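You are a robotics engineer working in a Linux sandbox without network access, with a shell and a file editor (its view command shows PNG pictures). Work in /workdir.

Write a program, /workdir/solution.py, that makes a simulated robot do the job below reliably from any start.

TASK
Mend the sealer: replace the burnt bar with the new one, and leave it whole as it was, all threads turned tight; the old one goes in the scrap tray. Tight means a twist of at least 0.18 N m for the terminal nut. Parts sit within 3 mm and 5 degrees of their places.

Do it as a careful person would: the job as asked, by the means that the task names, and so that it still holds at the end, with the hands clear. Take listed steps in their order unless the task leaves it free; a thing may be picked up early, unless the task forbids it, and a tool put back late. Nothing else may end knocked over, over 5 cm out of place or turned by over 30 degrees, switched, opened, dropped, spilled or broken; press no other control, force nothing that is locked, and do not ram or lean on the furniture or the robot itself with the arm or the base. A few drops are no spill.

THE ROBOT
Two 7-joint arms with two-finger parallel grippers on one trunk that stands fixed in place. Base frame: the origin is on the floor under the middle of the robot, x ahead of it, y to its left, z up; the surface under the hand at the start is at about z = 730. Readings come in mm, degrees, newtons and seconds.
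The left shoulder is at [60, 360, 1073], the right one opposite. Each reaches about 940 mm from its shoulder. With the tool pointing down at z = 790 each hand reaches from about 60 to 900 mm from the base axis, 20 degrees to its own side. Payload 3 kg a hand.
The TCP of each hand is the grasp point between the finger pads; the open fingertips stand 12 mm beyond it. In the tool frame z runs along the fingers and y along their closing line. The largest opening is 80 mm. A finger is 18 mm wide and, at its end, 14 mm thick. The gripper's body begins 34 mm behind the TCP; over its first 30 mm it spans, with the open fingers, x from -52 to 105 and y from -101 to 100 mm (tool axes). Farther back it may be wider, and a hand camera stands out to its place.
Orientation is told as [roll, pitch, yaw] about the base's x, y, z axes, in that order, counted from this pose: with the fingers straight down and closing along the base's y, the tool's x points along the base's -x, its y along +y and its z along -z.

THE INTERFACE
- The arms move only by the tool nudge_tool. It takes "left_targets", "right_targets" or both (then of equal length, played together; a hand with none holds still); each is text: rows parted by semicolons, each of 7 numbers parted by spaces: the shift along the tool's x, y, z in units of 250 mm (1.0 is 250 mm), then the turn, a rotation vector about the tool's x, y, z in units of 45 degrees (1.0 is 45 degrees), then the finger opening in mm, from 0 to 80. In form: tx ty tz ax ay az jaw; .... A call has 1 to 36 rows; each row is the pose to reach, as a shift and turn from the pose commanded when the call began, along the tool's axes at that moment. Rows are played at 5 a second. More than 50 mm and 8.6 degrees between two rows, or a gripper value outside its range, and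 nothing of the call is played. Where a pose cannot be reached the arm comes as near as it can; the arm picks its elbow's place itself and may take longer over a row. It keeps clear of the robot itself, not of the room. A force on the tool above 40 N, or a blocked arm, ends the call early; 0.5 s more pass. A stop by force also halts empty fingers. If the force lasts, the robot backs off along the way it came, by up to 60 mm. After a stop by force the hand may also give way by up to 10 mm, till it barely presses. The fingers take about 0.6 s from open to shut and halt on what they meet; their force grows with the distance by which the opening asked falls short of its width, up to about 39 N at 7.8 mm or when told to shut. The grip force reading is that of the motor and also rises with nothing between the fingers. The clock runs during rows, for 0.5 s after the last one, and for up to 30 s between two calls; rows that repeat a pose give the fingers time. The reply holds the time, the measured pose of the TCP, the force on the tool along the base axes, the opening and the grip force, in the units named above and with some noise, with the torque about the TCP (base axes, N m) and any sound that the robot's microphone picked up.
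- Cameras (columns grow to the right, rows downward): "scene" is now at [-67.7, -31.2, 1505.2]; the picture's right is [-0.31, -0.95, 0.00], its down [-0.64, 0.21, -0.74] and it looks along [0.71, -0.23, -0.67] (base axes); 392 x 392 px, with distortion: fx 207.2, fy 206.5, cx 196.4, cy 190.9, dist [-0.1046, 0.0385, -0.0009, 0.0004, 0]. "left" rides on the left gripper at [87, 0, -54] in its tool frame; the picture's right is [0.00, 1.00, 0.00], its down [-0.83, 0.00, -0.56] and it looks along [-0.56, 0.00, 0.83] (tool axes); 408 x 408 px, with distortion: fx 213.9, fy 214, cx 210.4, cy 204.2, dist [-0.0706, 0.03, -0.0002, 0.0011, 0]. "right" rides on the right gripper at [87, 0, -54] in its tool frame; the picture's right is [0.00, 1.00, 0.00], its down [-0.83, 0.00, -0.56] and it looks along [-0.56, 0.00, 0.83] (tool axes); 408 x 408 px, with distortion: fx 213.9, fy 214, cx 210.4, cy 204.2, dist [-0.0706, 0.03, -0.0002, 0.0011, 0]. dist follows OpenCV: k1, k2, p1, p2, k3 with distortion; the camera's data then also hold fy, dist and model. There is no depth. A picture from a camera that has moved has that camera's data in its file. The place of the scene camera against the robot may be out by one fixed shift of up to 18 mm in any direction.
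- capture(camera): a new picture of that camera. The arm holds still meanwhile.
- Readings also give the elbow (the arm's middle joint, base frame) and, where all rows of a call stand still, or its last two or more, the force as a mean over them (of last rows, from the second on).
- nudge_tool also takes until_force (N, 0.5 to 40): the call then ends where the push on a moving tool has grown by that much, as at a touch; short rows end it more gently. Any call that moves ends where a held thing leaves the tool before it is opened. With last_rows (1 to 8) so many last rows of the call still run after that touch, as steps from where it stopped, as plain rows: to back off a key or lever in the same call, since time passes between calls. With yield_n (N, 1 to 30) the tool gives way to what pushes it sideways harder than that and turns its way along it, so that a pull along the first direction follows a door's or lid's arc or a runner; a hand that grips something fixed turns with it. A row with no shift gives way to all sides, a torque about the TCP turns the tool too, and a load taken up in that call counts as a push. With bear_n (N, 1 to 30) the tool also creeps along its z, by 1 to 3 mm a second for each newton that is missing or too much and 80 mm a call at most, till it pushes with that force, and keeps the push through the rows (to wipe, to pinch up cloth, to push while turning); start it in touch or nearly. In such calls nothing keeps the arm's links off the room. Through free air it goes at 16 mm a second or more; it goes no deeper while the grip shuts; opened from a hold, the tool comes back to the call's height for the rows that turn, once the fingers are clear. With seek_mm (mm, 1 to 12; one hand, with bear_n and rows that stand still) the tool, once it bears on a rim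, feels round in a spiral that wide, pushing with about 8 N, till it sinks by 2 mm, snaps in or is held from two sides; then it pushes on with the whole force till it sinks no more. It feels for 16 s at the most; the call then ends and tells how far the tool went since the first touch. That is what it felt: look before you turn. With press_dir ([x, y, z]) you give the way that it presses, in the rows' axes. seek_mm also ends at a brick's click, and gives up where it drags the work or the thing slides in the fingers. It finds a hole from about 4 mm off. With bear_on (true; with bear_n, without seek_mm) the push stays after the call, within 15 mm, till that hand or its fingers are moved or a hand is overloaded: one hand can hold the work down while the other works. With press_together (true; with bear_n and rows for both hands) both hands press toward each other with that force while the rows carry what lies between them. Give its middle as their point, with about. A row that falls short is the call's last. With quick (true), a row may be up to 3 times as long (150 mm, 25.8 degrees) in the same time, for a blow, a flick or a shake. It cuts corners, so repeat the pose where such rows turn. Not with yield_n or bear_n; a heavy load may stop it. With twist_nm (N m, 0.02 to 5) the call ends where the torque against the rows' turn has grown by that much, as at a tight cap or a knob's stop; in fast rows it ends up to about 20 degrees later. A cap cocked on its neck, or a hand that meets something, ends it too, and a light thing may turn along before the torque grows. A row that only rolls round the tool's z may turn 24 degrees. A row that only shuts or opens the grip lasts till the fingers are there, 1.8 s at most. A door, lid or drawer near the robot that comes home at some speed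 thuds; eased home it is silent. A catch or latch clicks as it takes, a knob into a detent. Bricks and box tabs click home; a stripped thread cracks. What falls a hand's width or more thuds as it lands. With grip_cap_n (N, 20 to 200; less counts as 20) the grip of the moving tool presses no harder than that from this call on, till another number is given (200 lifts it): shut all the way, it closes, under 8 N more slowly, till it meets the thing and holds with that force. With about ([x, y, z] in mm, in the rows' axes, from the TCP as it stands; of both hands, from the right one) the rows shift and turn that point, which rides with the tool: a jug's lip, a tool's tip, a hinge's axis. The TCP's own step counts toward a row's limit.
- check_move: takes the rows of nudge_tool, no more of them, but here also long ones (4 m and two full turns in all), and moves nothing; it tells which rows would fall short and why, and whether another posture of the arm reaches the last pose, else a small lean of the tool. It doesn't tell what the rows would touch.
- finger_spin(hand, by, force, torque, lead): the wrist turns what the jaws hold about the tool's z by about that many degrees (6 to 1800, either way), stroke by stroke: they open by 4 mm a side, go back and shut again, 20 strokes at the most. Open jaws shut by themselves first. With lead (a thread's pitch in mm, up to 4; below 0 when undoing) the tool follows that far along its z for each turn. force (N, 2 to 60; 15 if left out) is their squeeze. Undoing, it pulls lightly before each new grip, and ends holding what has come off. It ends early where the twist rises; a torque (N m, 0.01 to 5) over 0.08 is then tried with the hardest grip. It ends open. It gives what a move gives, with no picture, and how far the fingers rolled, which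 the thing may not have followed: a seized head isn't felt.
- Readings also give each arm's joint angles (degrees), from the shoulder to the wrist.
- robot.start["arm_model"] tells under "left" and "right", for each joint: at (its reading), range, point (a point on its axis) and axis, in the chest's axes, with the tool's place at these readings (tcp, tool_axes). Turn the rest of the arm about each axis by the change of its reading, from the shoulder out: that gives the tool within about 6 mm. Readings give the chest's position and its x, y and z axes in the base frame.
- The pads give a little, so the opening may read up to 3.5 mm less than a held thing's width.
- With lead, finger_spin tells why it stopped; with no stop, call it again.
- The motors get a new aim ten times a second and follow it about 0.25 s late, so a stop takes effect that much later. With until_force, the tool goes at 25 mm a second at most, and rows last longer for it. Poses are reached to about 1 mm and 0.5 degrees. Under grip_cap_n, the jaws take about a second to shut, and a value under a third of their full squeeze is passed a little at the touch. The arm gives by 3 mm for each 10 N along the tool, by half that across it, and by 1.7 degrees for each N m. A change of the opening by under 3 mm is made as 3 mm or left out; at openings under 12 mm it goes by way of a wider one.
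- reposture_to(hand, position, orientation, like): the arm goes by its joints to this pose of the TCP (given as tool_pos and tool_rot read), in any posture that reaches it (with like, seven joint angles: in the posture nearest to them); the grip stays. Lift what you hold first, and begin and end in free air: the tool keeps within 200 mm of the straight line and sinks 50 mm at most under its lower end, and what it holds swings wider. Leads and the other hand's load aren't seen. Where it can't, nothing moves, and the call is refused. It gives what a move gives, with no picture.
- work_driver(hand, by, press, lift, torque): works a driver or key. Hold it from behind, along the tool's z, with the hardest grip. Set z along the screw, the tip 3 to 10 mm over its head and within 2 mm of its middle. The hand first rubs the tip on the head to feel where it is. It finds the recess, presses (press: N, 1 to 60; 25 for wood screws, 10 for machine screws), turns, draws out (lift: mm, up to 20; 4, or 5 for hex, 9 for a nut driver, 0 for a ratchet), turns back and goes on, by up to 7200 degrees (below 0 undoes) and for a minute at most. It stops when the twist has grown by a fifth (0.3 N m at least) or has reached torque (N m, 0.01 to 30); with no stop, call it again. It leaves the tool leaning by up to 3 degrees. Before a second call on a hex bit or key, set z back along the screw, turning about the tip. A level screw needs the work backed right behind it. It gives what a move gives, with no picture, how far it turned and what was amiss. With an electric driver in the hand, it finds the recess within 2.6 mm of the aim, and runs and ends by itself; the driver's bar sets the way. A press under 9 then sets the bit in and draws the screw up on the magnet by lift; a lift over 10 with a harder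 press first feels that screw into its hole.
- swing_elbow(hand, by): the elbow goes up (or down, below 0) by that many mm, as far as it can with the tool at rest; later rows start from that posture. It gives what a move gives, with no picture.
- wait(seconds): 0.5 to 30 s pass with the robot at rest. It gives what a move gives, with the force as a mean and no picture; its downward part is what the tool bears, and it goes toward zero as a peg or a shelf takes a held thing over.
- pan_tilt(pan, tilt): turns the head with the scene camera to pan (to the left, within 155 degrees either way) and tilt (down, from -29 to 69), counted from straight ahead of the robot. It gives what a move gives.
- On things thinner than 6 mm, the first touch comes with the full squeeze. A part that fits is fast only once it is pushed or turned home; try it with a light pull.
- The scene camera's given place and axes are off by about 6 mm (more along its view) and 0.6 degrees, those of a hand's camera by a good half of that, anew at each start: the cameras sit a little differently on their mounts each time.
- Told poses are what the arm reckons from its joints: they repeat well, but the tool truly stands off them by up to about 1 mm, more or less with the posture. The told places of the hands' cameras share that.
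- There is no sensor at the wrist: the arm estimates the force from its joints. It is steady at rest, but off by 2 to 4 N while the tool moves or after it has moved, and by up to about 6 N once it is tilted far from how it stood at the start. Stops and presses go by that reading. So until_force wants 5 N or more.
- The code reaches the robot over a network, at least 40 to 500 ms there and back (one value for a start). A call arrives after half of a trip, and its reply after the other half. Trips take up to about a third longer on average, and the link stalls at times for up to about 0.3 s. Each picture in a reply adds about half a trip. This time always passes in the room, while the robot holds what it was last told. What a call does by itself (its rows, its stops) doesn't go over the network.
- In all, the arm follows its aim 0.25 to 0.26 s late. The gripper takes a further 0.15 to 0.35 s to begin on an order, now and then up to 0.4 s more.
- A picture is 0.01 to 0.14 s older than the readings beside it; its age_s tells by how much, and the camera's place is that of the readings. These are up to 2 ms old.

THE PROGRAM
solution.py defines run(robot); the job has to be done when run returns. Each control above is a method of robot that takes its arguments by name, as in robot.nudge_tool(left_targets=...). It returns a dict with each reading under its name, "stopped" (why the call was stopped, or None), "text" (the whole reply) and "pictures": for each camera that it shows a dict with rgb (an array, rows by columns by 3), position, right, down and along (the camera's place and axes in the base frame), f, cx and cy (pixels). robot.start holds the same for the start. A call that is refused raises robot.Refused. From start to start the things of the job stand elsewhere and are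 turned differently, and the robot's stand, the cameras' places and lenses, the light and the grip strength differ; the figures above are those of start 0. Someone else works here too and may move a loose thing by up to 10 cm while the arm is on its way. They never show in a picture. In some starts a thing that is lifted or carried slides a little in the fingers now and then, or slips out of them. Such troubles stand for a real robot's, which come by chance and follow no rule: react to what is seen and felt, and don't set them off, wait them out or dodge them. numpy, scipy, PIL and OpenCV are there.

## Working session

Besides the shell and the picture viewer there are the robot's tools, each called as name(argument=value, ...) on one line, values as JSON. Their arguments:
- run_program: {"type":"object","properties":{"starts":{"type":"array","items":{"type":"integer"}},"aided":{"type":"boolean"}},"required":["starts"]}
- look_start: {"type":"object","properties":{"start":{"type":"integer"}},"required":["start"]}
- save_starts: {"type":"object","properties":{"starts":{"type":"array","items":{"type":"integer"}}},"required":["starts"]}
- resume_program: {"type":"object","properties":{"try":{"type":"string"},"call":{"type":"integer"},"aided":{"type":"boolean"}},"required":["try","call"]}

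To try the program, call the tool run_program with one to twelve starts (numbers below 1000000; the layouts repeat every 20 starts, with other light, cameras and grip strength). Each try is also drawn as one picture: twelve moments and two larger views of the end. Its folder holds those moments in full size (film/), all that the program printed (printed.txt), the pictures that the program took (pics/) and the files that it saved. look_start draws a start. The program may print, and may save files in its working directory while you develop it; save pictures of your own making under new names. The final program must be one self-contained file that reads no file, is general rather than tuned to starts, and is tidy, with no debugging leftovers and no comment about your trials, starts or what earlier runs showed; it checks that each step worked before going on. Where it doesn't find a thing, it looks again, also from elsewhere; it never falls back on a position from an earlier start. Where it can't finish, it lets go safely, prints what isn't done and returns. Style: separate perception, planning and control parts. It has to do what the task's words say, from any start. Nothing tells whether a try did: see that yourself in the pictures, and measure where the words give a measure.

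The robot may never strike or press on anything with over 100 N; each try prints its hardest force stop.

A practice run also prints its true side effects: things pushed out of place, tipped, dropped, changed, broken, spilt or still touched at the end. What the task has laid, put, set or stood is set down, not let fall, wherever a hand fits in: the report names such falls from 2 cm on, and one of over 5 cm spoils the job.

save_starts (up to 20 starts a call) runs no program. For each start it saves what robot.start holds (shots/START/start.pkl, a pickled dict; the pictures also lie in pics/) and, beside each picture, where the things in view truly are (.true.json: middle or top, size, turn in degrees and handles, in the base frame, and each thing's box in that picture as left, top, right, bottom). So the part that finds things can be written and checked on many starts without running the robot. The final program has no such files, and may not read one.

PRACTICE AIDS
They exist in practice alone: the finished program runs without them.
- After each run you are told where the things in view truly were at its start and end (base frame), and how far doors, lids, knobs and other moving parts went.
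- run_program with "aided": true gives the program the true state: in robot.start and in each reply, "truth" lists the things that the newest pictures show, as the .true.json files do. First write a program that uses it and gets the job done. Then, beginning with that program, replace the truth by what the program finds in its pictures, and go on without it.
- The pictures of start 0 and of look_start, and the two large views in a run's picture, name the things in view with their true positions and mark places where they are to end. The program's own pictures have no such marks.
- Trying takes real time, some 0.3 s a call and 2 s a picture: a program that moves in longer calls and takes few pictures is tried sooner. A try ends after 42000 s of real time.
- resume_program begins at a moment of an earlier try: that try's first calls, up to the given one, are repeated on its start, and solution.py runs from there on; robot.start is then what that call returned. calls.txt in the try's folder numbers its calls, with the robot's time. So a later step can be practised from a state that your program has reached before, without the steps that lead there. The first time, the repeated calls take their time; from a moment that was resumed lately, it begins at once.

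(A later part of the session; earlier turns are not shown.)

run_program(starts=[1,3,5,8,9,13,17,19], aided=true)

```text
start 1: the program ran to its end; ended at 701 s after 222 calls; force stops 0; side effects: none; picture: runs/015_start1/film.png
truly, at the start (base frame, mm): new bar middle [595.0, -58.0, 747.0], turned -92.0 degrees; terminal nut middle [688.0, -45.0, 811.0], turned -90.0 degrees; terminal nut middle [688.0, -245.0, 811.0], turned -90.0 degrees; burnt bar middle [688.0, -145.0, 799.0], turned -90.0 degrees; sealer scrap top [497.0, -307.0, 734.0], turned -95.0 degrees; sealer press arm middle [688.0, -348.0, 987.0], turned to 100.0 degrees (shut 0.0, open 100.0); filling funnel middle [708.0, 190.0, 782.0], turned -90.0 degrees; funnel rest middle [708.0, 190.0, 745.0], turned -90.0 degrees; scrap tray middle [497.0, -307.0, 741.0], turned -95.0 degrees; thumb nut middle [568.0, 220.0, 737.0], turned -90.0 degrees; filling stand base middle [688.0, 350.0, 819.0], turned -90.0 degrees; bar rest middle [595.0, -58.0, 736.0], turned -92.0 degrees; ring arm middle [553.0, 347.0, 738.0], turned 0.0 degrees; filling stand leaflet middle [927.0, 350.0, 863.0], turned -90.0 degrees; bag sealer middle [685.0, -181.0, 788.0], turned -90.0 degrees; sealer leaflet middle [895.0, -121.0, 863.0], turned -97.0 degrees
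truly, at the end (base frame, mm): new bar middle [686.0, -147.0, 799.0], turned -91.0 degrees; terminal nut middle [687.0, -47.0, 811.0], turned 10.0 degrees; terminal nut middle [685.0, -247.0, 811.0], turned -2.0 degrees; burnt bar middle [496.0, -306.0, 739.0], turned -95.0 degrees; sealer scrap top [497.0, -307.0, 734.0], turned -95.0 degrees; sealer press arm middle [683.0, -349.0, 987.0], turned to 100.0 degrees (shut 0.0, open 100.0); bar rest middle [595.0, -58.0, 736.0], turned -92.0 degrees; scrap tray middle [497.0, -307.0, 741.0], turned -95.0 degrees; bag sealer middle [682.0, -183.0, 788.0], turned -91.0 degrees; ring arm middle [553.0, 347.0, 738.0], turned 0.0 degrees; spacer sleeve middle [633.0, 475.0, 797.0], turned -90.0 degrees; thumb nut middle [568.0, 220.0, 737.0], turned -90.0 degrees; bag spout middle [578.0, 545.0, 763.0], turned -90.0 degrees; filling stand base middle [688.0, 350.0, 819.0], turned -90.0 degrees; filling funnel middle [708.0, 190.0, 782.0], turned -90.0 degrees; sealer leaflet middle [895.0, -121.0, 863.0], turned -97.0 degrees
truly, parts that move: sealer press arm turns from 0 (shut) to 100 (open) degrees: 100 at the start, 100 to 100 on the way, 100 at the end
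00 336s]   bar in hand [-32.29   0.43   1.09] [-32.6   -0.9    1.15] [9.42 0.25 0.34] 1.0
[102 339s]   bar in hand [-32.6   -0.9    1.15] [-32.88  -0.9    1.81] [9.44 0.54 0.29] 1.0
[104 342s]   try 0 0 [ 0.14  0.18 24.09] 0.15 False [ 0.44 -0.32 16.89] 0.15 [-0.6, 0.5, 0.7]
[105 342s]   bar in hand [-32.88  -0.9    1.81] [-33.01  -0.98   1.57] [9.49 0.31 0.25] 1.0
[106 346s]   seated [ 0.25 -0.28  3.62]
[109 348s]   lies [ 0.29 -0.5  -0.52] 0.02 1.0
[113 359s]   sealer [-0.14 -0.04  0.  ] -0.01 [ 686.99 -145.59  794.5 ] 0.83
[115 363s]   nut at [528.04 -45.05 745.5 ] 1.0
[122 370s]   nut in hand [ 0.16 -0.05 -1.  ] [-0.24 -0.16 -0.62] 1.0 fixed z [ 0.34 -0.12 -1.  ]
[125 375s]   nut in hand [-0.24 -0.16 -0.62] [-0.34 -0.17 -0.58] 1.0 fixed z [-0.28 -0.17 -0.62]
[132 383s]   peck 0 0 [-0.48  0.12  1.88] [-0.28  0.32 -6.52] [-0.6, 1.6, 1.2]
[133 383s]   nut top [0.13 0.25 5.49] 1.0
[137 412s]   nut top [-0.02 -0.06  3.37] 1.0
[141 443s]   nut top [0.12 0.4  1.28] 1.0
[143 452s]   nut top [-0.01  0.21  0.54] 1.0
[145 463s]   tighten True 119.9 0.02 0.04 27.3
[147 475s]   tighten False 119.3 -0.05 -0.12 26.9
[149 480s]   tighten False 10.6 0.1 -0.01 26.2
[151 483s]   tighten False 11.8 0.05 -0.29 26.2
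[153 487s]   tighten False 13.2 0.07 -0.24 26.2
[154 487s]   nut top [ 0.2   0.77 -0.2 ] 1.0
[160 499s]   sealer [-0.02  0.16  0.  ] 0.01 [ 686.97 -145.43  794.5 ] 0.83
[162 503s]   nut at [ 516.9  -114.63  745.5 ] 1.0
[171 512s]   nut in hand [ 0.11  0.97 -1.3 ] [-0.23 -0.15 -0.8 ] 1.0 fixed z [ 0.52 -0.1  -1.3 ]
[174 516s]   nut in hand [-0.23 -0.15 -0.8 ] [-0.42 -0.17 -0.67] 1.0 fixed z [-0.22 -0.16 -0.8 ]
[181 524s]   peck 0 0 [-0.28  0.29  1.97] [-0.1   0.03 -6.33] [-0.3, 0.7, 1.3]
[182 524s]   nut top [ 0.03 -0.26  5.55] 1.0
[187 574s]   nut top [-1.01 -0.47  3.  ] 1.0
[192 621s]   nut top [-1.54 -0.52  0.95] 1.0
[194 628s]   nut top [-1.94 -1.17  0.23] 1.0
[196 635s]   tighten True 50.6 -0.08 0.11 26.2
[198 642s]   tighten True 50.8 -0.01 -0.01 26.9
[200 648s]   tighten True 50.6 0.1 0.0 26.6
[202 655s]   tighten True 50.9 0.22 -0.19 26.9
[204 662s]   tighten True 50.9 -0.01 0.17 26.9
[206 668s]   tighten True 50.5 -0.02 0.11 26.2
[208 675s]   tighten False 49.5 0.12 0.02 26.2
[210 680s]   tighten False 22.5 0.12 -0.3 26.2
[212 684s]   tighten False 1.0 -0.06 -0.24 27.3
[214 687s]   tighten False 1.7 -0.18 0.06 27.3
[216 692s]   tighten False 22.0 -0.11 -0.17 26.2
[218 696s]   tighten False 0.6 0.19 -0.36 27.3
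[219 696s]   nut top [-2.55 -1.91 -0.5 ] 1.0

start 3: the program ran to its end; ended at 725 s after 231 calls; force stops 0; side effects: none; picture: runs/015_start3/film.png
truly, at the start (base frame, mm): new bar middle [507.0, -140.0, 747.0], turned -94.0 degrees; terminal nut middle [638.0, -145.0, 811.0], turned -90.0 degrees; terminal nut middle [638.0, -345.0, 811.0], turned -90.0 degrees; burnt bar middle [638.0, -245.0, 799.0], turned -90.0 degrees; sealer scrap top [492.0, -412.0, 734.0], turned -73.0 degrees; sealer press arm middle [638.0, -448.0, 987.0], turned to 100.0 degrees (shut 0.0, open 100.0); scrap tray middle [492.0, -412.0, 741.0], turned -73.0 degrees; filling funnel middle [658.0, 90.0, 782.0], turned -90.0 degrees; thumb nut middle [518.0, 120.0, 737.0], turned -90.0 degrees; bar rest middle [507.0, -140.0, 736.0], turned -94.0 degrees; funnel rest middle [658.0, 90.0, 745.0], turned -90.0 degrees; bag sealer middle [635.0, -281.0, 788.0], turned -90.0 degrees; ring arm middle [503.0, 248.0, 738.0], turned 0.0 degrees; filling stand base middle [638.0, 250.0, 819.0], turned -90.0 degrees; spacer sleeve middle [583.0, 375.0, 797.0], turned -90.0 degrees
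truly, at the end (base frame, mm): new bar middle [665.0, -215.0, 793.0], turned -90.0 degrees; terminal nut middle [637.0, -145.0, 811.0], turned 36.0 degrees; terminal nut middle [637.0, -345.0, 811.0], turned 69.0 degrees; burnt bar middle [493.0, -411.0, 739.0], turned -73.0 degrees; sealer scrap top [489.0, -413.0, 734.0], turned -73.0 degrees; sealer press arm middle [637.0, -447.0, 987.0], turned to 100.0 degrees (shut 0.0, open 100.0); bar rest middle [507.0, -140.0, 736.0], turned -94.0 degrees; bag sealer middle [634.0, -281.0, 788.0], turned -90.0 degrees; scrap tray middle [489.0, -413.0, 741.0], turned -73.0 degrees; spacer sleeve middle [583.0, 375.0, 797.0], turned -90.0 degrees; bag spout middle [528.0, 445.0, 763.0], turned -90.0 degrees; ring arm middle [503.0, 248.0, 738.0], turned 0.0 degrees; filling stand base middle [638.0, 250.0, 819.0], turned -90.0 degrees; thumb nut middle [518.0, 120.0, 737.0], turned -90.0 degrees; spill dish middle [688.0, 415.0, 743.0], turned -90.0 degrees; filling funnel middle [658.0, 90.0, 782.0], turned -90.0 degrees
truly, parts that move: sealer press arm turns from 0 (shut) to 100 (open) degrees: 100 at the start, 100 to 100 on the way, 100 at the end
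bar in hand [-1.51  0.05  3.42] [-1.53  0.09  3.45] [-2.66  1.25  0.45] 0.93
[110 362s]   seated [ 0.22  0.12 10.55]
[113 365s]   lies [0.56 0.66 6.04] 7.21 0.72
[117 377s]   sealer [0.2  1.75 0.  ] -0.04 [ 637.03 -242.63  794.1 ] 0.57
[119 381s]   nut at [ 436.66 -143.38  745.1 ] 1.0
[123 387s]   nut in hand [ 0.24 -0.17 -1.2 ] [ 0.11 -0.05 -1.3 ] 1.0 fixed z [-0.06 -0.04 -1.2 ]
[126 393s]   nut in hand [ 0.11 -0.05 -1.3 ] [ 0.15 -0.04 -1.33] 1.0 fixed z [ 0.1  -0.04 -1.3 ]
[132 401s]   peck 0 0 [ 0.01 -0.1   2.43] [-0.19 -0.2   0.23] [-0.5, 1.1, 2.0]
[135 406s]   peck 0 0 [ 0.01 -0.2   2.43] [-0.29 -0.1   0.03] [-0.5, 2.0, 0.0]
[139 411s]   peck 1 0 [ 1.11 -0.    1.93] [ 0.91 -0.2   0.53] [-1.7, 1.4, 0.4]
[144 417s]   peck -1 0 [-1.19  0.1   1.33] [-0.49 -0.3  -0.07] [0.4, 0.8, 1.3]
[149 424s]   peck 0 1 [0.01 0.9  1.93] [0.01 0.3  0.23] [-0.7, -0.2, 0.8]
[155 432s]   peck 0 -1 [-0.1  -0.8   1.83] [-0.69 -1.4  -5.97] [-0.4, 1.8, 1.8]
[156 432s]   nut top [-0.22 -1.25  5.77] 1.0
[160 462s]   nut top [-0.37 -1.52  3.69] 1.0
[164 493s]   nut top [-0.35 -1.59  1.38] 1.0
[166 502s]   nut top [-0.64 -1.54  0.71] 1.0
[168 513s]   tighten True 119.8 -0.02 -0.1 26.2
[170 523s]   tighten True 119.5 0.18 0.04 27.0
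[172 528s]   tighten False 3.9 0.04 -0.18 27.0
[174 532s]   tighten False 5.3 0.02 -0.24 27.0
[176 536s]   tighten False 7.4 0.01 -0.18 27.0
[177 536s]   nut top [-0.62 -1.09 -0.04] 1.0
[183 550s]   sealer [-0.41 -1.15  0.  ] 0.03 [ 636.62 -243.78  794.1 ] 0.46
[185 554s]   nut at [ 427.05 -234.27  745.1 ] 1.0
[189 559s]   nut in hand [-0.05 -0.17 -1.1 ] [-0.01 -0.06 -1.11] 1.0 fixed z [-0.03 -0.06 -1.1 ]
[192 564s]   nut in hand [-0.01 -0.06 -1.11] [ 0.09 -0.13 -1.15] 1.0 fixed z [ 0.03 -0.13 -1.11]
[194 569s]   peck 0 0 [0.19 0.19 1.15] [-0.09  0.16 -5.85] [0.4, 2.9, 1.9]
[195 569s]   nut top [ 0.49 -0.24  5.82] 1.0
[200 612s]   nut top [-0.11 -0.62  3.34] 1.0
[205 656s]   nut top [-0.48 -0.02  1.11] 1.0
[207 666s]   nut top [-0.73 -0.19  0.76] 1.0
[209 674s]   tighten True 59.6 0.03 0.05 27.0
[211 682s]   tighten True 59.7 -0.07 0.19 27.0
[213 688s]   tighten True 59.2 0.01 0.1 26.2
[215 696s]   tighten False 41.1 -0.02 -0.03 27.0
[217 700s]   tighten False 1.7 0.13 -0.22 27.0
[219 704s]   tighten False 3.7 0.03 -0.12 27.0
[221 707s]   tighten False 7.1 -0.04 0.06 27.0
[223 711s]   tighten False 7.2 -0.03 -0.2 27.0
[225 715s]   tighten False 2.2 0.06 -0.04 27.0
[227 719s]   tighten False 5.9 0.07 -0.22 27.4
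[228 719s]   nut top [-0.32 -0.04  0.13] 1.0

start 5: the program ran to its end; ended at 177 s after 54 calls; force stops 1, the hardest at 46 N; side effects: none; picture: runs/015_start5/film.png
truly, at the start (base frame, mm): new bar middle [477.0, -87.0, 747.0], turned -88.0 degrees; terminal nut middle [688.0, -45.0, 811.0], turned -90.0 degrees; terminal nut middle [688.0, -245.0, 811.0], turned -90.0 degrees; burnt bar middle [688.0, -145.0, 799.0], turned -90.0 degrees; sealer scrap top [561.0, -301.0, 734.0], turned -87.0 degrees; sealer press arm middle [688.0, -348.0, 987.0], turned to 100.0 degrees (shut 0.0, open 100.0); scrap tray middle [561.0, -301.0, 741.0], turned -87.0 degrees; filling funnel middle [708.0, 190.0, 782.0], turned -90.0 degrees; thumb nut middle [568.0, 220.0, 737.0], turned -90.0 degrees; funnel rest middle [708.0, 190.0, 745.0], turned -90.0 degrees; bag sealer middle [685.0, -181.0, 788.0], turned -90.0 degrees; bar rest middle [477.0, -87.0, 736.0], turned -88.0 degrees; filling stand base middle [688.0, 350.0, 819.0], turned -90.0 degrees; ring arm middle [553.0, 348.0, 738.0], turned 0.0 degrees; sealer leaflet middle [871.0, -281.0, 863.0], turned -87.0 degrees
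truly, at the end (base frame, mm): new bar middle [477.0, -87.0, 747.0], turned -88.0 degrees; terminal nut middle [688.0, -45.0, 811.0], turned -90.0 degrees; terminal nut middle [621.0, -260.0, 743.0], turned 50.0 degrees; burnt bar middle [688.0, -145.0, 799.0], turned -90.0 degrees; sealer scrap top [560.0, -301.0, 734.0], turned -87.0 degrees; sealer press arm middle [687.0, -348.0, 987.0], turned to 100.0 degrees (shut 0.0, open 100.0); bar rest middle [477.0, -87.0, 736.0], turned -88.0 degrees; bag sealer middle [685.0, -181.0, 788.0], turned -90.0 degrees; scrap tray middle [560.0, -301.0, 741.0], turned -87.0 degrees; ring arm middle [553.0, 348.0, 738.0], turned 0.0 degrees; spacer sleeve middle [633.0, 475.0, 797.0], turned -90.0 degrees; thumb nut middle [568.0, 220.0, 737.0], turned -90.0 degrees; bag spout middle [578.0, 545.0, 763.0], turned -90.0 degrees; filling stand base middle [688.0, 350.0, 819.0], turned -90.0 degrees; filling funnel middle [708.0, 190.0, 782.0], turned -90.0 degrees; sealer leaflet middle [871.0, -281.0, 863.0], turned -87.0 degrees
truly, parts that move: sealer press arm turns from 0 (shut) to 100 (open) degrees: 100 at the start, 100 to 100 on the way, 100 at the end
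[6 7s]   calibrated 2 1.0 197.64 [-0.1 -0.   2.1] [ 683.95 -139.63  794.  ] 89.79
[12 13s]   calibrated 5 1.0 200.67 [-3.   1.6  1.8] [ 687.63 -144.45  794.  ] 89.82
[15 19s]   touch 0.6000000000000227
[25 31s]   calibrated 9 1.0 200.03 [-3.4  1.   1.9] [ 687.87 -144.5   794.6 ] 89.97
[48 170s]   nut in hand [-0.1  -0.18 -1.5 ] [-0.26  0.03 -1.42] 1.0 fixed z [-0.13  0.03 -1.5 ]
obals().get('_experiment', _run)(spy)
    ~~~~~~~~~~~~~~~~~~~~~~~~~~~~~~~~~~^^^^^
  File "solution.py", line 1041, in run
    Job(robot).do()
    ~~~~~~~~~~~~~^^
  File "solution.py", line 1025, in do
    self.park_nut()
    ~~~~~~~~~~~~~^^
  File "solution.py", line 870, in park_nut
    self.travel(down.raised(12))
    ~~~~~~~~~~~^^^^^^^^^^^^^^^^^
  File "solution.py", line 752, in travel
    raise Failed('the hand met something on its way')
<run_path>.Failed: the hand met something on its way

   T new bar [477.0, -87.0, 747.0] -88.0 0
   T terminal nut [688.0, -45.0, 811.0] -90.0 0
   T terminal nut [621.0, -260.0, 743.0] 50.0 90
   T burnt bar [688.0, -145.0, 799.0] -90.0 0

start 8: the program ran to its end; ended at 189 s after 57 calls; force stops 1, the hardest at 97 N; side effects: none; picture: runs/015_start8/film.png
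truly, at the start (base frame, mm): new bar middle [477.0, -137.0, 747.0], turned -86.0 degrees; terminal nut middle [688.0, -45.0, 811.0], turned -90.0 degrees; terminal nut middle [688.0, -245.0, 811.0], turned -90.0 degrees; burnt bar middle [688.0, -145.0, 799.0], turned -90.0 degrees; sealer scrap top [566.0, -352.0, 734.0], turned -93.0 degrees; sealer press arm middle [688.0, -348.0, 987.0], turned to 100.0 degrees (shut 0.0, open 100.0); scrap tray middle [566.0, -352.0, 741.0], turned -93.0 degrees; filling funnel middle [708.0, 190.0, 782.0], turned -90.0 degrees; thumb nut middle [568.0, 220.0, 737.0], turned -90.0 degrees; funnel rest middle [708.0, 190.0, 745.0], turned -90.0 degrees; bag sealer middle [685.0, -181.0, 788.0], turned -90.0 degrees; bar rest middle [477.0, -137.0, 736.0], turned -86.0 degrees
truly, at the end (base frame, mm): new bar middle [477.0, -137.0, 747.0], turned -86.0 degrees; terminal nut middle [688.0, -45.0, 811.0], turned -90.0 degrees; terminal nut middle [629.0, -218.0, 737.0], turned -99.0 degrees; burnt bar middle [688.0, -145.0, 799.0], turned -90.0 degrees; sealer scrap top [566.0, -352.0, 734.0], turned -92.0 degrees; sealer press arm middle [688.0, -348.0, 987.0], turned to 100.0 degrees (shut 0.0, open 100.0); bar rest middle [477.0, -137.0, 736.0], turned -86.0 degrees; bag sealer middle [685.0, -181.0, 788.0], turned -90.0 degrees; scrap tray middle [566.0, -352.0, 741.0], turned -92.0 degrees; ring arm middle [553.0, 348.0, 738.0], turned 0.0 degrees; spacer sleeve middle [633.0, 475.0, 797.0], turned -90.0 degrees; thumb nut middle [568.0, 220.0, 737.0], turned -90.0 degrees; bag spout middle [578.0, 545.0, 763.0], turned -90.0 degrees; filling stand base middle [688.0, 350.0, 819.0], turned -90.0 degrees; filling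 funnel middle [708.0, 190.0, 782.0], turned -90.0 degrees
truly, parts that move: sealer press arm turns from 0 (shut) to 100 (open) degrees: 100 at the start, 100 to 100 on the way, 100 at the end
[6 9s]   calibrated 2 0.93 199.75 [-0.4  0.4  1.4] [ 686.07 -141.5   794.  ] 89.49
[12 16s]   calibrated 5 0.96 198.72 [-3.2  0.5  3.1] [ 687.87 -144.59  794.  ] 89.89
[15 23s]   touch 0.0
[25 36s]   calibrated 9 0.97 199.81 [-2.6 -0.3  1.9] [ 687.67 -145.11  794.  ] 89.96
[51 181s]   nut in hand [-0.01 -0.01 -1.4 ] [-0.07  0.   -1.41] 1.0 fixed z [-0.09  0.   -1.4 ]
obals().get('_experiment', _run)(spy)
    ~~~~~~~~~~~~~~~~~~~~~~~~~~~~~~~~~~^^^^^
  File "solution.py", line 1041, in run
    Job(robot).do()
    ~~~~~~~~~~~~~^^
  File "solution.py", line 1025, in do
    self.park_nut()
    ~~~~~~~~~~~~~^^
  File "solution.py", line 870, in park_nut
    self.travel(down.raised(12))
    ~~~~~~~~~~~^^^^^^^^^^^^^^^^^
  File "solution.py", line 752, in travel
    raise Failed('the hand met something on its way')
<run_path>.Failed: the hand met something on its way

   T new bar [477.0, -137.0, 747.0] -86.0 0
   T terminal nut [688.0, -45.0, 811.0] -90.0 0
   T terminal nut [629.0, -218.0, 737.0] -99.0 0
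   T burnt bar [688.0, -145.0, 799.0] -90.0 0

start 9: the program ran to its end; ended at 187 s after 53 calls; force stops 1, the hardest at 40 N; side effects: none; picture: runs/015_start9/film.png
truly, at the start (base frame, mm): new bar middle [459.0, -40.0, 747.0], turned -102.0 degrees; terminal nut middle [638.0, -45.0, 811.0], turned -90.0 degrees; terminal nut middle [638.0, -245.0, 811.0], turned -90.0 degrees; burnt bar middle [638.0, -145.0, 799.0], turned -90.0 degrees; sealer scrap top [475.0, -350.0, 734.0], turned -71.0 degrees; sealer press arm middle [638.0, -348.0, 987.0], turned to 100.0 degrees (shut 0.0, open 100.0); scrap tray middle [475.0, -350.0, 741.0], turned -71.0 degrees; filling funnel middle [658.0, 190.0, 782.0], turned -90.0 degrees; thumb nut middle [518.0, 220.0, 737.0], turned -90.0 degrees; funnel rest middle [658.0, 190.0, 745.0], turned -90.0 degrees; bar rest middle [459.0, -40.0, 736.0], turned -102.0 degrees; bag sealer middle [635.0, -181.0, 788.0], turned -90.0 degrees; ring arm middle [503.0, 348.0, 738.0], turned 0.0 degrees; filling stand base middle [638.0, 350.0, 819.0], turned -90.0 degrees; sealer leaflet middle [825.0, -136.0, 863.0], turned -82.0 degrees
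truly, at the end (base frame, mm): new bar middle [459.0, -40.0, 747.0], turned -102.0 degrees; terminal nut middle [638.0, -45.0, 811.0], turned -90.0 degrees; terminal nut middle [602.0, -439.0, 737.0], turned -129.0 degrees; burnt bar middle [638.0, -145.0, 799.0], turned -90.0 degrees; sealer scrap top [474.0, -350.0, 734.0], turned -71.0 degrees; sealer press arm middle [638.0, -348.0, 987.0], turned to 100.0 degrees (shut 0.0, open 100.0); bar rest middle [459.0, -40.0, 736.0], turned -102.0 degrees; bag sealer middle [635.0, -181.0, 788.0], turned -90.0 degrees; ring arm middle [503.0, 348.0, 738.0], turned 0.0 degrees; spacer sleeve middle [583.0, 475.0, 797.0], turned -90.0 degrees; scrap tray middle [474.0, -350.0, 741.0], turned -71.0 degrees; thumb nut middle [518.0, 220.0, 737.0], turned -90.0 degrees; bag spout middle [528.0, 545.0, 763.0], turned -90.0 degrees; filling funnel middle [658.0, 190.0, 782.0], turned -90.0 degrees; filling stand base middle [638.0, 350.0, 819.0], turned -90.0 degrees; sealer leaflet middle [825.0, -136.0, 863.0], turned -82.0 degrees
truly, parts that move: sealer press arm turns from 0 (shut) to 100 (open) degrees: 100 at the start, 100 to 100 on the way, 100 at the end
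[6 7s]   calibrated 2 1.0 198.66 [-0.2  0.7 -3.9] [ 640.02 -147.1   794.  ] 90.16
[12 14s]   calibrated 5 1.0 198.13 [ 0.9 -0.1 -4. ] [ 639.19 -144.85  794.  ] 90.09
[15 22s]   touch 0.5
[25 34s]   calibrated 9 1.0 199.52 [ 1.9 -0.2 -5.8] [ 638.88 -145.19  794.5 ] 89.98
[47 179s]   nut in hand [-0.11 -0.16 -1.7 ] [-0.43  0.01 -1.05] 1.0 fixed z [ 0.61  0.03 -1.7 ]
obals().get('_experiment', _run)(spy)
    ~~~~~~~~~~~~~~~~~~~~~~~~~~~~~~~~~~^^^^^
  File "solution.py", line 1041, in run
    Job(robot).do()
    ~~~~~~~~~~~~~^^
  File "solution.py", line 1025, in do
    self.park_nut()
    ~~~~~~~~~~~~~^^
  File "solution.py", line 870, in park_nut
    self.travel(down.raised(12))
    ~~~~~~~~~~~^^^^^^^^^^^^^^^^^
  File "solution.py", line 752, in travel
    raise Failed('the hand met something on its way')
<run_path>.Failed: the hand met something on its way

   T new bar [459.0, -40.0, 747.0] -102.0 0
   T terminal nut [638.0, -45.0, 811.0] -90.0 0
   T terminal nut [602.0, -439.0, 737.0] -129.0 180
   T burnt bar [638.0, -145.0, 799.0] -90.0 0

start 13: the program ran to its end; ended at 377 s after 140 calls; force stops 0; side effects: none; picture: runs/015_start13/film.png
truly, at the start (base frame, mm): new bar middle [467.0, -150.0, 747.0], turned -99.0 degrees; terminal nut middle [688.0, -45.0, 811.0], turned -90.0 degrees; terminal nut middle [688.0, -245.0, 811.0], turned -90.0 degrees; burnt bar middle [688.0, -145.0, 799.0], turned -90.0 degrees; sealer scrap top [564.0, -293.0, 734.0], turned -93.0 degrees; sealer press arm middle [688.0, -348.0, 987.0], turned to 100.0 degrees (shut 0.0, open 100.0); thumb nut middle [568.0, 220.0, 737.0], turned -90.0 degrees; filling funnel middle [708.0, 190.0, 782.0], turned -90.0 degrees; funnel rest middle [708.0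, 190.0, 745.0], turned -90.0 degrees; bar rest middle [467.0, -150.0, 736.0], turned -99.0 degrees; scrap tray middle [564.0, -293.0, 741.0], turned -93.0 degrees; ring arm middle [553.0, 348.0, 738.0], turned 0.0 degrees; bag sealer middle [685.0, -181.0, 788.0], turned -90.0 degrees; filling stand base middle [688.0, 350.0, 819.0], turned -90.0 degrees
truly, at the end (base frame, mm): new bar middle [655.0, -149.0, 793.0], turned -88.0 degrees; terminal nut middle [578.0, -35.0, 737.0], turned 24.0 degrees; terminal nut middle [578.0, -105.0, 737.0], turned 109.0 degrees; burnt bar middle [558.0, -293.0, 739.0], turned -93.0 degrees; sealer scrap top [562.0, -293.0, 734.0], turned -93.0 degrees; sealer press arm middle [688.0, -348.0, 987.0], turned to 100.0 degrees (shut 0.0, open 100.0); bar rest middle [467.0, -150.0, 736.0], turned -99.0 degrees; bag sealer middle [685.0, -181.0, 788.0], turned -90.0 degrees; scrap tray middle [562.0, -293.0, 741.0], turned -93.0 degrees; ring arm middle [553.0, 348.0, 738.0], turned 0.0 degrees; spacer sleeve middle [633.0, 475.0, 797.0], turned -90.0 degrees; thumb nut middle [568.0, 220.0, 737.0], turned -90.0 degrees; bag spout middle [578.0, 545.0, 763.0], turned -90.0 degrees; sealer leaflet middle [866.0, -167.0, 863.0], turned -91.0 degrees; filling stand base middle [688.0, 350.0, 819.0], turned -90.0 degrees; filling funnel middle [708.0, 190.0, 782.0], turned -90.0 degrees
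truly, parts that move: sealer press arm turns from 0 (shut) to 100 (open) degrees: 100 at the start, 100 to 100 on the way, 100 at the end
] 89.97
[42 171s]   nut in hand [ 0.04 -0.11 -1.6 ] [-0.29  0.05 -1.47] 1.0 fixed z [-0.06  0.05 -1.6 ]
[45 178s]   parked at [ 578.8 -105.5  748. ] table 730.5
[62 268s]   nut in hand [ 0.23 -0.03 -1.  ] [ 0.16  0.01 -1.05] 1.0 fixed z [ 0.08  0.01 -1.  ]
[65 275s]   parked at [579.3 -35.2 745.3] table 730.5
[71 287s]   sealer [-0.32  0.66  0.  ] 0.08 [ 688.2  -144.97  794.5 ] 0.85
[82 300s]   tray release [ 557.6 -292.6  749.8] [87.1 -7.5  0.3]
[85 309s]   laid True [0.3 0.1 4.3]
[91 326s]   sealer [-0.09 -0.05  0.  ] 0.09 [ 688.12 -145.02  794.5 ] 0.88
[93 328s]   bar at [ 467.4 -150.5  752.9] 80.8 1.0 grip [0. 0. 1.] [80.8  0.   0. ]
[98 333s]   bar in hand [ 0.64 -0.12  0.96] [ 0.48 -0.04  1.01] [ 0.35  0.28 -0.13] 1.0
[100 337s]   bar in hand [ 0.48 -0.04  1.01] [-2.81  0.03  1.  ] [0.44 0.92 0.01] 0.76
[104 342s]   try 0 0 [-0.06 -0.16 24.33] -0.13 True [-0.07  0.04 23.62] -0.14 [0.2, 0.1, 1.7]
[106 343s]   bar in hand [-2.81  0.03  1.  ] [-4.35  0.07  1.46] [0.26 1.19 0.03] 0.84
[113 350s]   try 0 0 [-0.8  -0.3  23.93] 0.18 True [-0.1  -0.11 23.22] -0.02 [0.1, 0.5, -0.9]
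[115 351s]   bar in hand [-4.35  0.07  1.46] [-5.06  0.1   1.81] [0.17 1.77 0.04] 0.82
[118 355s]   try 1 0 [ 1.03  0.22 24.05] 0.01 True [ 1.22 -0.09 22.81] -0.1 [-0.3, -0.2, 0.6]
[120 356s]   bar in hand [-5.06  0.1   1.81] [-5.65  0.1   1.91] [0.33 2.06 0.04] 0.84
[122 359s]   try -1 0 [-0.86 -0.08 24.1 ] -0.0 True [-0.58 -0.59 22.76] -0.1 [1.3, -1.8, -1.6]
[124 360s]   bar in hand [-5.65  0.1   1.91] [-6.22  0.12  1.98] [0.01 2.42 0.02] 0.84
[126 363s]   try 0 1 [ 0.12  0.73 24.3 ] -0.11 True [ 0.    0.2  22.34] -0.42 [-0.6, -1.9, -0.2]
[128 364s]   bar in hand [-6.22  0.12  1.98] [-6.77  0.12  2.01] [0.16 2.87 0.  ] 0.84
[135 371s]   try 0 -1 [ 0.38 -1.15 24.43] 0.05 True [-0.33 -1.45 22.88] 0.05 [0.5, 0.1, 0.3]
Traceback (most recent call last):
  File "solution.py", line 1087, in run
    globals().get('_experiment', _run)(spy)
    ~~~~~~~~~~~~~~~~~~~~~~~~~~~~~~~~~~^^^^^
  File "solution.py", line 1041, in run
    Job(robot).do()
    ~~~~~~~~~~~~~^^
  File "solution.py", line 1031, in do
    self.seat_new_bar()
    ~~~~~~~~~~~~~~~~~^^
  File "solution.py", line 1009, in seat_new_bar
    raise Failed('the new bar did not go on the studs')
<run_path>.Failed: the new bar did not go on the studs

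   T new bar [655.0, -149.0, 793.0] -88.0 0
   T terminal nut [578.0, -35.0, 737.0] 24.0 0
   T terminal nut [578.0, -105.0, 737.0] 109.0 0
   T burnt bar [558.0, -293.0, 739.0] -93.0 0

start 17: the program ran to its end; ended at 40 s after 29 calls; force stops 0; side effects: none; picture: runs/015_start17/film.png
truly, at the start (base frame, mm): new bar middle [541.0, -56.0, 747.0], turned -89.0 degrees; terminal nut middle [688.0, -95.0, 811.0], turned -90.0 degrees; terminal nut middle [688.0, -295.0, 811.0], turned -90.0 degrees; burnt bar middle [688.0, -195.0, 799.0], turned -90.0 degrees; sealer scrap top [517.0, -352.0, 734.0], turned -80.0 degrees; sealer press arm middle [688.0, -398.0, 987.0], turned to 100.0 degrees (shut 0.0, open 100.0); scrap tray middle [517.0, -352.0, 741.0], turned -80.0 degrees; bag sealer middle [685.0, -231.0, 788.0], turned -90.0 degrees; bar rest middle [541.0, -56.0, 736.0], turned -89.0 degrees; thumb nut middle [568.0, 170.0, 737.0], turned -90.0 degrees; sealer leaflet middle [875.0, -282.0, 863.0], turned -100.0 degrees; filling funnel middle [708.0, 140.0, 782.0], turned -90.0 degrees
truly, at the end (base frame, mm): new bar middle [541.0, -56.0, 747.0], turned -89.0 degrees; terminal nut middle [688.0, -95.0, 811.0], turned -90.0 degrees; terminal nut middle [688.0, -295.0, 811.0], turned -90.0 degrees; burnt bar middle [688.0, -195.0, 799.0], turned -90.0 degrees; sealer scrap top [517.0, -352.0, 734.0], turned -80.0 degrees; sealer press arm middle [688.0, -398.0, 987.0], turned to 100.0 degrees (shut 0.0, open 100.0); bag sealer middle [685.0, -231.0, 788.0], turned -90.0 degrees; bar rest middle [541.0, -56.0, 736.0], turned -89.0 degrees; scrap tray middle [517.0, -352.0, 741.0], turned -80.0 degrees; spacer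 sleeve middle [633.0, 425.0, 797.0], turned -90.0 degrees; ring arm middle [553.0, 298.0, 738.0], turned 0.0 degrees; bag spout middle [578.0, 495.0, 763.0], turned -90.0 degrees; thumb nut middle [568.0, 170.0, 737.0], turned -90.0 degrees; sealer leaflet middle [875.0, -282.0, 863.0], turned -100.0 degrees; filling stand base middle [688.0, 300.0, 819.0], turned -90.0 degrees
truly, parts that move: sealer press arm turns from 0 (shut) to 100 (open) degrees: 100 at the start, 100 to 100 on the way, 100 at the end
[6 9s]   calibrated 2 1.0 197.19 [-0.5  0.8 -2.6] [ 690.07 -192.13  794.  ] 89.82
[12 15s]   calibrated 5 1.0 199.31 [-4.6 -1.9 -5.2] [ 688.57 -194.99  794.  ] 90.15
[15 22s]   touch -0.39999999999997726
[25 34s]   calibrated 9 0.96 200.06 [-3.6 -3.2 -5.8] [ 688.36 -195.48  793.6 ] 90.01
7, in run
    globals().get('_experiment', _run)(spy)
    ~~~~~~~~~~~~~~~~~~~~~~~~~~~~~~~~~~^^^^^
  File "solution.py", line 1041, in run
    Job(robot).do()
    ~~~~~~~~~~~~~^^
  File "solution.py", line 1022, in do
    self.survey(view)
    ~~~~~~~~~~~^^^^^^
  File "solution.py", line 826, in survey
    bench.loose_bars['new bar'], bench.rest = bar, bar.raised(-BAR_HEIGHT)
                                                   ^^^^^^^^^^
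AttributeError: 'NoneType' object has no attribute 'raised'

   T new bar [541.0, -56.0, 747.0] -89.0 0
   T terminal nut [688.0, -95.0, 811.0] -90.0 0
   T terminal nut [688.0, -295.0, 811.0] -90.0 0
   T burnt bar [688.0, -195.0, 799.0] -90.0 0

start 19: the program ran to its end; ended at 183 s after 51 calls; force stops 1, the hardest at 124 N; side effects: none; picture: runs/015_start19/film.png
truly, at the start (base frame, mm): new bar middle [467.0, -121.0, 747.0], turned -102.0 degrees; terminal nut middle [688.0, -45.0, 811.0], turned -90.0 degrees; terminal nut middle [688.0, -245.0, 811.0], turned -90.0 degrees; burnt bar middle [688.0, -145.0, 799.0], turned -90.0 degrees; sealer scrap top [574.0, -285.0, 734.0], turned -87.0 degrees; sealer press arm middle [688.0, -348.0, 987.0], turned to 100.0 degrees (shut 0.0, open 100.0); scrap tray middle [574.0, -285.0, 741.0], turned -87.0 degrees; bar rest middle [467.0, -121.0, 736.0], turned -102.0 degrees; bag sealer middle [685.0, -181.0, 788.0], turned -90.0 degrees; thumb nut middle [568.0, 220.0, 737.0], turned -90.0 degrees
truly, at the end (base frame, mm): new bar middle [467.0, -121.0, 747.0], turned -102.0 degrees; terminal nut middle [688.0, -45.0, 811.0], turned -90.0 degrees; terminal nut middle [626.0, -124.0, 737.0], turned 144.0 degrees; burnt bar middle [688.0, -145.0, 799.0], turned -90.0 degrees; sealer scrap top [573.0, -285.0, 734.0], turned -87.0 degrees; sealer press arm middle [688.0, -348.0, 987.0], turned to 100.0 degrees (shut 0.0, open 100.0); bar rest middle [467.0, -121.0, 736.0], turned -102.0 degrees; bag sealer middle [685.0, -181.0, 788.0], turned -90.0 degrees; scrap tray middle [573.0, -285.0, 741.0], turned -87.0 degrees; ring arm middle [553.0, 347.0, 738.0], turned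 0.0 degrees; spacer sleeve middle [633.0, 475.0, 797.0], turned -90.0 degrees; thumb nut middle [568.0, 220.0, 737.0], turned -90.0 degrees; bag spout middle [578.0, 545.0, 763.0], turned -90.0 degrees; sealer leaflet middle [880.0, -211.0, 863.0], turned -98.0 degrees; filling stand base middle [688.0, 350.0, 819.0], turned -90.0 degrees; filling funnel middle [708.0, 190.0, 782.0], turned -90.0 degrees
truly, parts that move: sealer press arm turns from 0 (shut) to 100 (open) degrees: 100 at the start, 100 to 100 on the way, 100 at the end
[6 9s]   calibrated 2 1.0 197.41 [-0.7  0.6 -3.3] [ 687.94 -146.78  794.  ] 90.13
[12 17s]   calibrated 5 1.0 199.46 [ 1.7 -1.5 -5.4] [ 687.31 -145.2   794.  ] 89.91
[15 24s]   touch 0.0
[25 37s]   calibrated 9 0.99 200.18 [ 1.7 -2.8 -6.1] [ 687.41 -145.51  794.  ] 89.97
[45 175s]   nut in hand [-0.26 -0.01 -2.2 ] [ 0.39  0.01 -2.31] 1.0 fixed z [ 0.21  0.   -2.2 ]
obals().get('_experiment', _run)(spy)
    ~~~~~~~~~~~~~~~~~~~~~~~~~~~~~~~~~~^^^^^
  File "solution.py", line 1041, in run
    Job(robot).do()
    ~~~~~~~~~~~~~^^
  File "solution.py", line 1025, in do
    self.park_nut()
    ~~~~~~~~~~~~~^^
  File "solution.py", line 870, in park_nut
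    self.travel(down.raised(12))
    ~~~~~~~~~~~^^^^^^^^^^^^^^^^^
  File "solution.py", line 752, in travel
    raise Failed('the hand met something on its way')
<run_path>.Failed: the hand met something on its way

   T new bar [467.0, -121.0, 747.0] -102.0 0
   T terminal nut [688.0, -45.0, 811.0] -90.0 0
   T terminal nut [626.0, -124.0, 737.0] 144.0 0
   T burnt bar [688.0, -145.0, 799.0] -90.0 0
```

```bash
cd /workdir && for s in 5 8 9 19; do echo == $s; grep -v "#" runs/015_start$s/trace.txt | tail -7 | head -4 | cut -c1-330; done; echo; grep "tighten" runs/015_start1/trace.txt | grep -v "#" | sed -n 3,12p | cut -c1-260
```

```text
== 5
48 170.5 captu look<nut_in_hand<unscrew {'camera': 'right'} [687.9, -244.3, 824.1] [0.3, 0.1, -51.9] F [0.1, 0.5, -2.0] T 0.02 w 26.4  
49 172.4 nudge lower<unscrew {'until_force': 6.0} [687.2, -244.5, 836.3] [0.3, 0.1, -51.9] F [0.6, 0.5, -3.1] T 0.0 w 26.4  
50 174.1 nudge travel<park_nut  [637.3, -186.0, 800.5] [-0.1, 0.0, -28.8] F [-0.3, 0.6, 0.6] T 0.02 w 26.4 e tool passed its limit at 46 N (the readings are from after the stop) ['stops so far: 1, the hardest at 46 N']
51 175.1 nudge   [637.3, -186.0, 840.5] [-0.1, -0.1, -29.0] F [0.3, -1.5, -2.3] T 0.07 w 26.4  ['stops so far: 1, the hardest at 46 N']
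== 8
51 180.8 captu look<nut_in_hand<unscrew {'camera': 'right'} [687.6, -245.1, 823.6] [0.2, -0.4, -52.2] F [1.0, -0.2, 1.6] T 0.02 w 27.1  
52 183.2 nudge lower<unscrew {'until_force': 6.0} [687.4, -245.0, 835.2] [0.2, -0.4, -52.2] F [2.4, 0.7, -0.3] T 0.03 w 27.1  
53 184.9 nudge travel<park_nut  [635.9, -203.3, 799.9] [0.1, 0.0, -27.6] F [-0.7, 0.2, 1.4] T 0.06 w 27.1 e tool passed its limit at 97 N (the readings are from after the stop) ['stops so far: 1, the hardest at 97 N']
54 186.0 nudge   [636.7, -204.2, 839.9] [0.1, 0.0, -27.8] F [0.7, -0.1, 0.2] T 0.01 w 27.1  ['stops so far: 1, the hardest at 97 N']
== 9
47 179.2 captu look<nut_in_hand<unscrew {'camera': 'right'} [638.9, -245.0, 823.8] [0.1, 0.0, -52.1] F [-1.4, 0.2, 0.6] T 0.08 w 26.8  
48 181.5 nudge lower<unscrew {'until_force': 6.0} [639.2, -244.7, 835.6] [0.1, 0.0, -52.1] F [-0.3, 0.3, -1.6] T 0.04 w 26.8  
49 182.9 nudge travel<park_nut  [609.0, -235.9, 816.5] [0.2, -0.1, -39.2] F [-0.9, 0.6, 2.0] T 0.05 w 26.3 e tool passed its limit at 40 N (the readings are from after the stop) ['stops so far: 1, the hardest at 40 N']
50 184.1 nudge   [608.5, -235.3, 855.6] [0.1, -0.1, -39.3] F [-1.5, 0.3, -0.2] T -0.06 w 26.3  ['stops so far: 1, the hardest at 40 N']
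== 19
45 175.2 captu look<nut_in_hand<unscrew {'camera': 'right'} [687.2, -245.3, 822.8] [0.1, 0.0, -52.0] F [1.4, 0.0, 0.3] T 0.22 w 26.7  
46 177.3 nudge lower<unscrew {'until_force': 6.0} [687.4, -245.7, 835.3] [0.1, -0.1, -52.0] F [0.6, -0.2, -1.4] T 0.17 w 26.7  
47 179.2 nudge travel<park_nut  [638.6, -179.0, 800.2] [0.0, 0.1, -29.4] F [-0.6, -1.2, 4.0] T 0.16 w 26.4  tool passed its limit at 124 N (the readings are from after the stop) ['stops so far: 1, the hardest at 124 N']
48 180.3 nudge   [637.8, -179.1, 839.5] [-0.2, 0.1, -29.3] F [0.4, 0.2, -0.1] T 0.24 w 26.4  ['stops so far: 1, the hardest at 124 N']

146 466.7 nudge strokes<tighten<screw_down  [687.2, -45.2, 819.6] [0.3, -0.1, 60.1] F [1.0, 2.4, 0.4] T -0.05 w 26.9  
147 474.6 nudge tighten<screw_down {'twist_nm': 0.36} [687.2, -44.9, 819.4] [-0.1, 0.0, -59.3] F [0.0, 1.1, -0.7] T -0.17 w 26.9 stopped in row 25 (right hand): the torque grew by the amount asked 
148 478.3 nudge strokes<tighten<screw_down  [687.4, -44.8, 819.4] [0.0, 0.0, 60.3] F [-0.2, -0.6, 0.9] T 0.1 w 26.2  
149 479.9 nudge tighten<screw_down {'twist_nm': 0.36} [687.4, -44.8, 819.5] [0.0, 0.0, 49.4] F [-1.2, 0.5, 1.5] T 0.09 w 26.2 stopped in row 3 (right hand): the torque grew by the amount asked 
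150 481.6 nudge strokes<tighten<screw_down  [687.2, -44.3, 819.7] [0.0, 0.0, 60.1] F [-1.9, 0.4, 1.9] T 0.05 w 26.2  
151 483.1 nudge tighten<screw_down {'twist_nm': 0.36} [687.0, -44.7, 819.6] [0.0, 0.0, 48.2] F [-0.4, 1.1, 0.8] T -0.24 w 26.2 stopped in row 4 (right hand): the torque grew by the amount asked 
152 485.6 nudge strokes<tighten<screw_down  [686.6, -45.6, 820.0] [-0.1, 0.0, 60.7] F [-0.1, 1.5, -0.6] T 0.07 w 26.9  
153 487.1 nudge tighten<screw_down {'twist_nm': 0.36} [686.9, -45.1, 819.8] [0.0, 0.0, 46.8] F [-1.5, 0.6, 0.8] T -0.17 w 26.2 stopped in row 5 (right hand): the torque grew by the amount asked 
195 631.1 nudge strokes<tighten<screw_down  [686.1, -246.0, 819.0] [0.1, -0.2, -52.0] F [2.5, 2.1, -0.5] T -0.08 w 26.2  
196 635.1 nudge tighten<screw_down {'twist_nm': 0.36} [685.6, -246.1, 818.9] [0.0, -0.2, -102.6] F [0.3, 1.5, -2.6] T 0.03 w 26.2  
```

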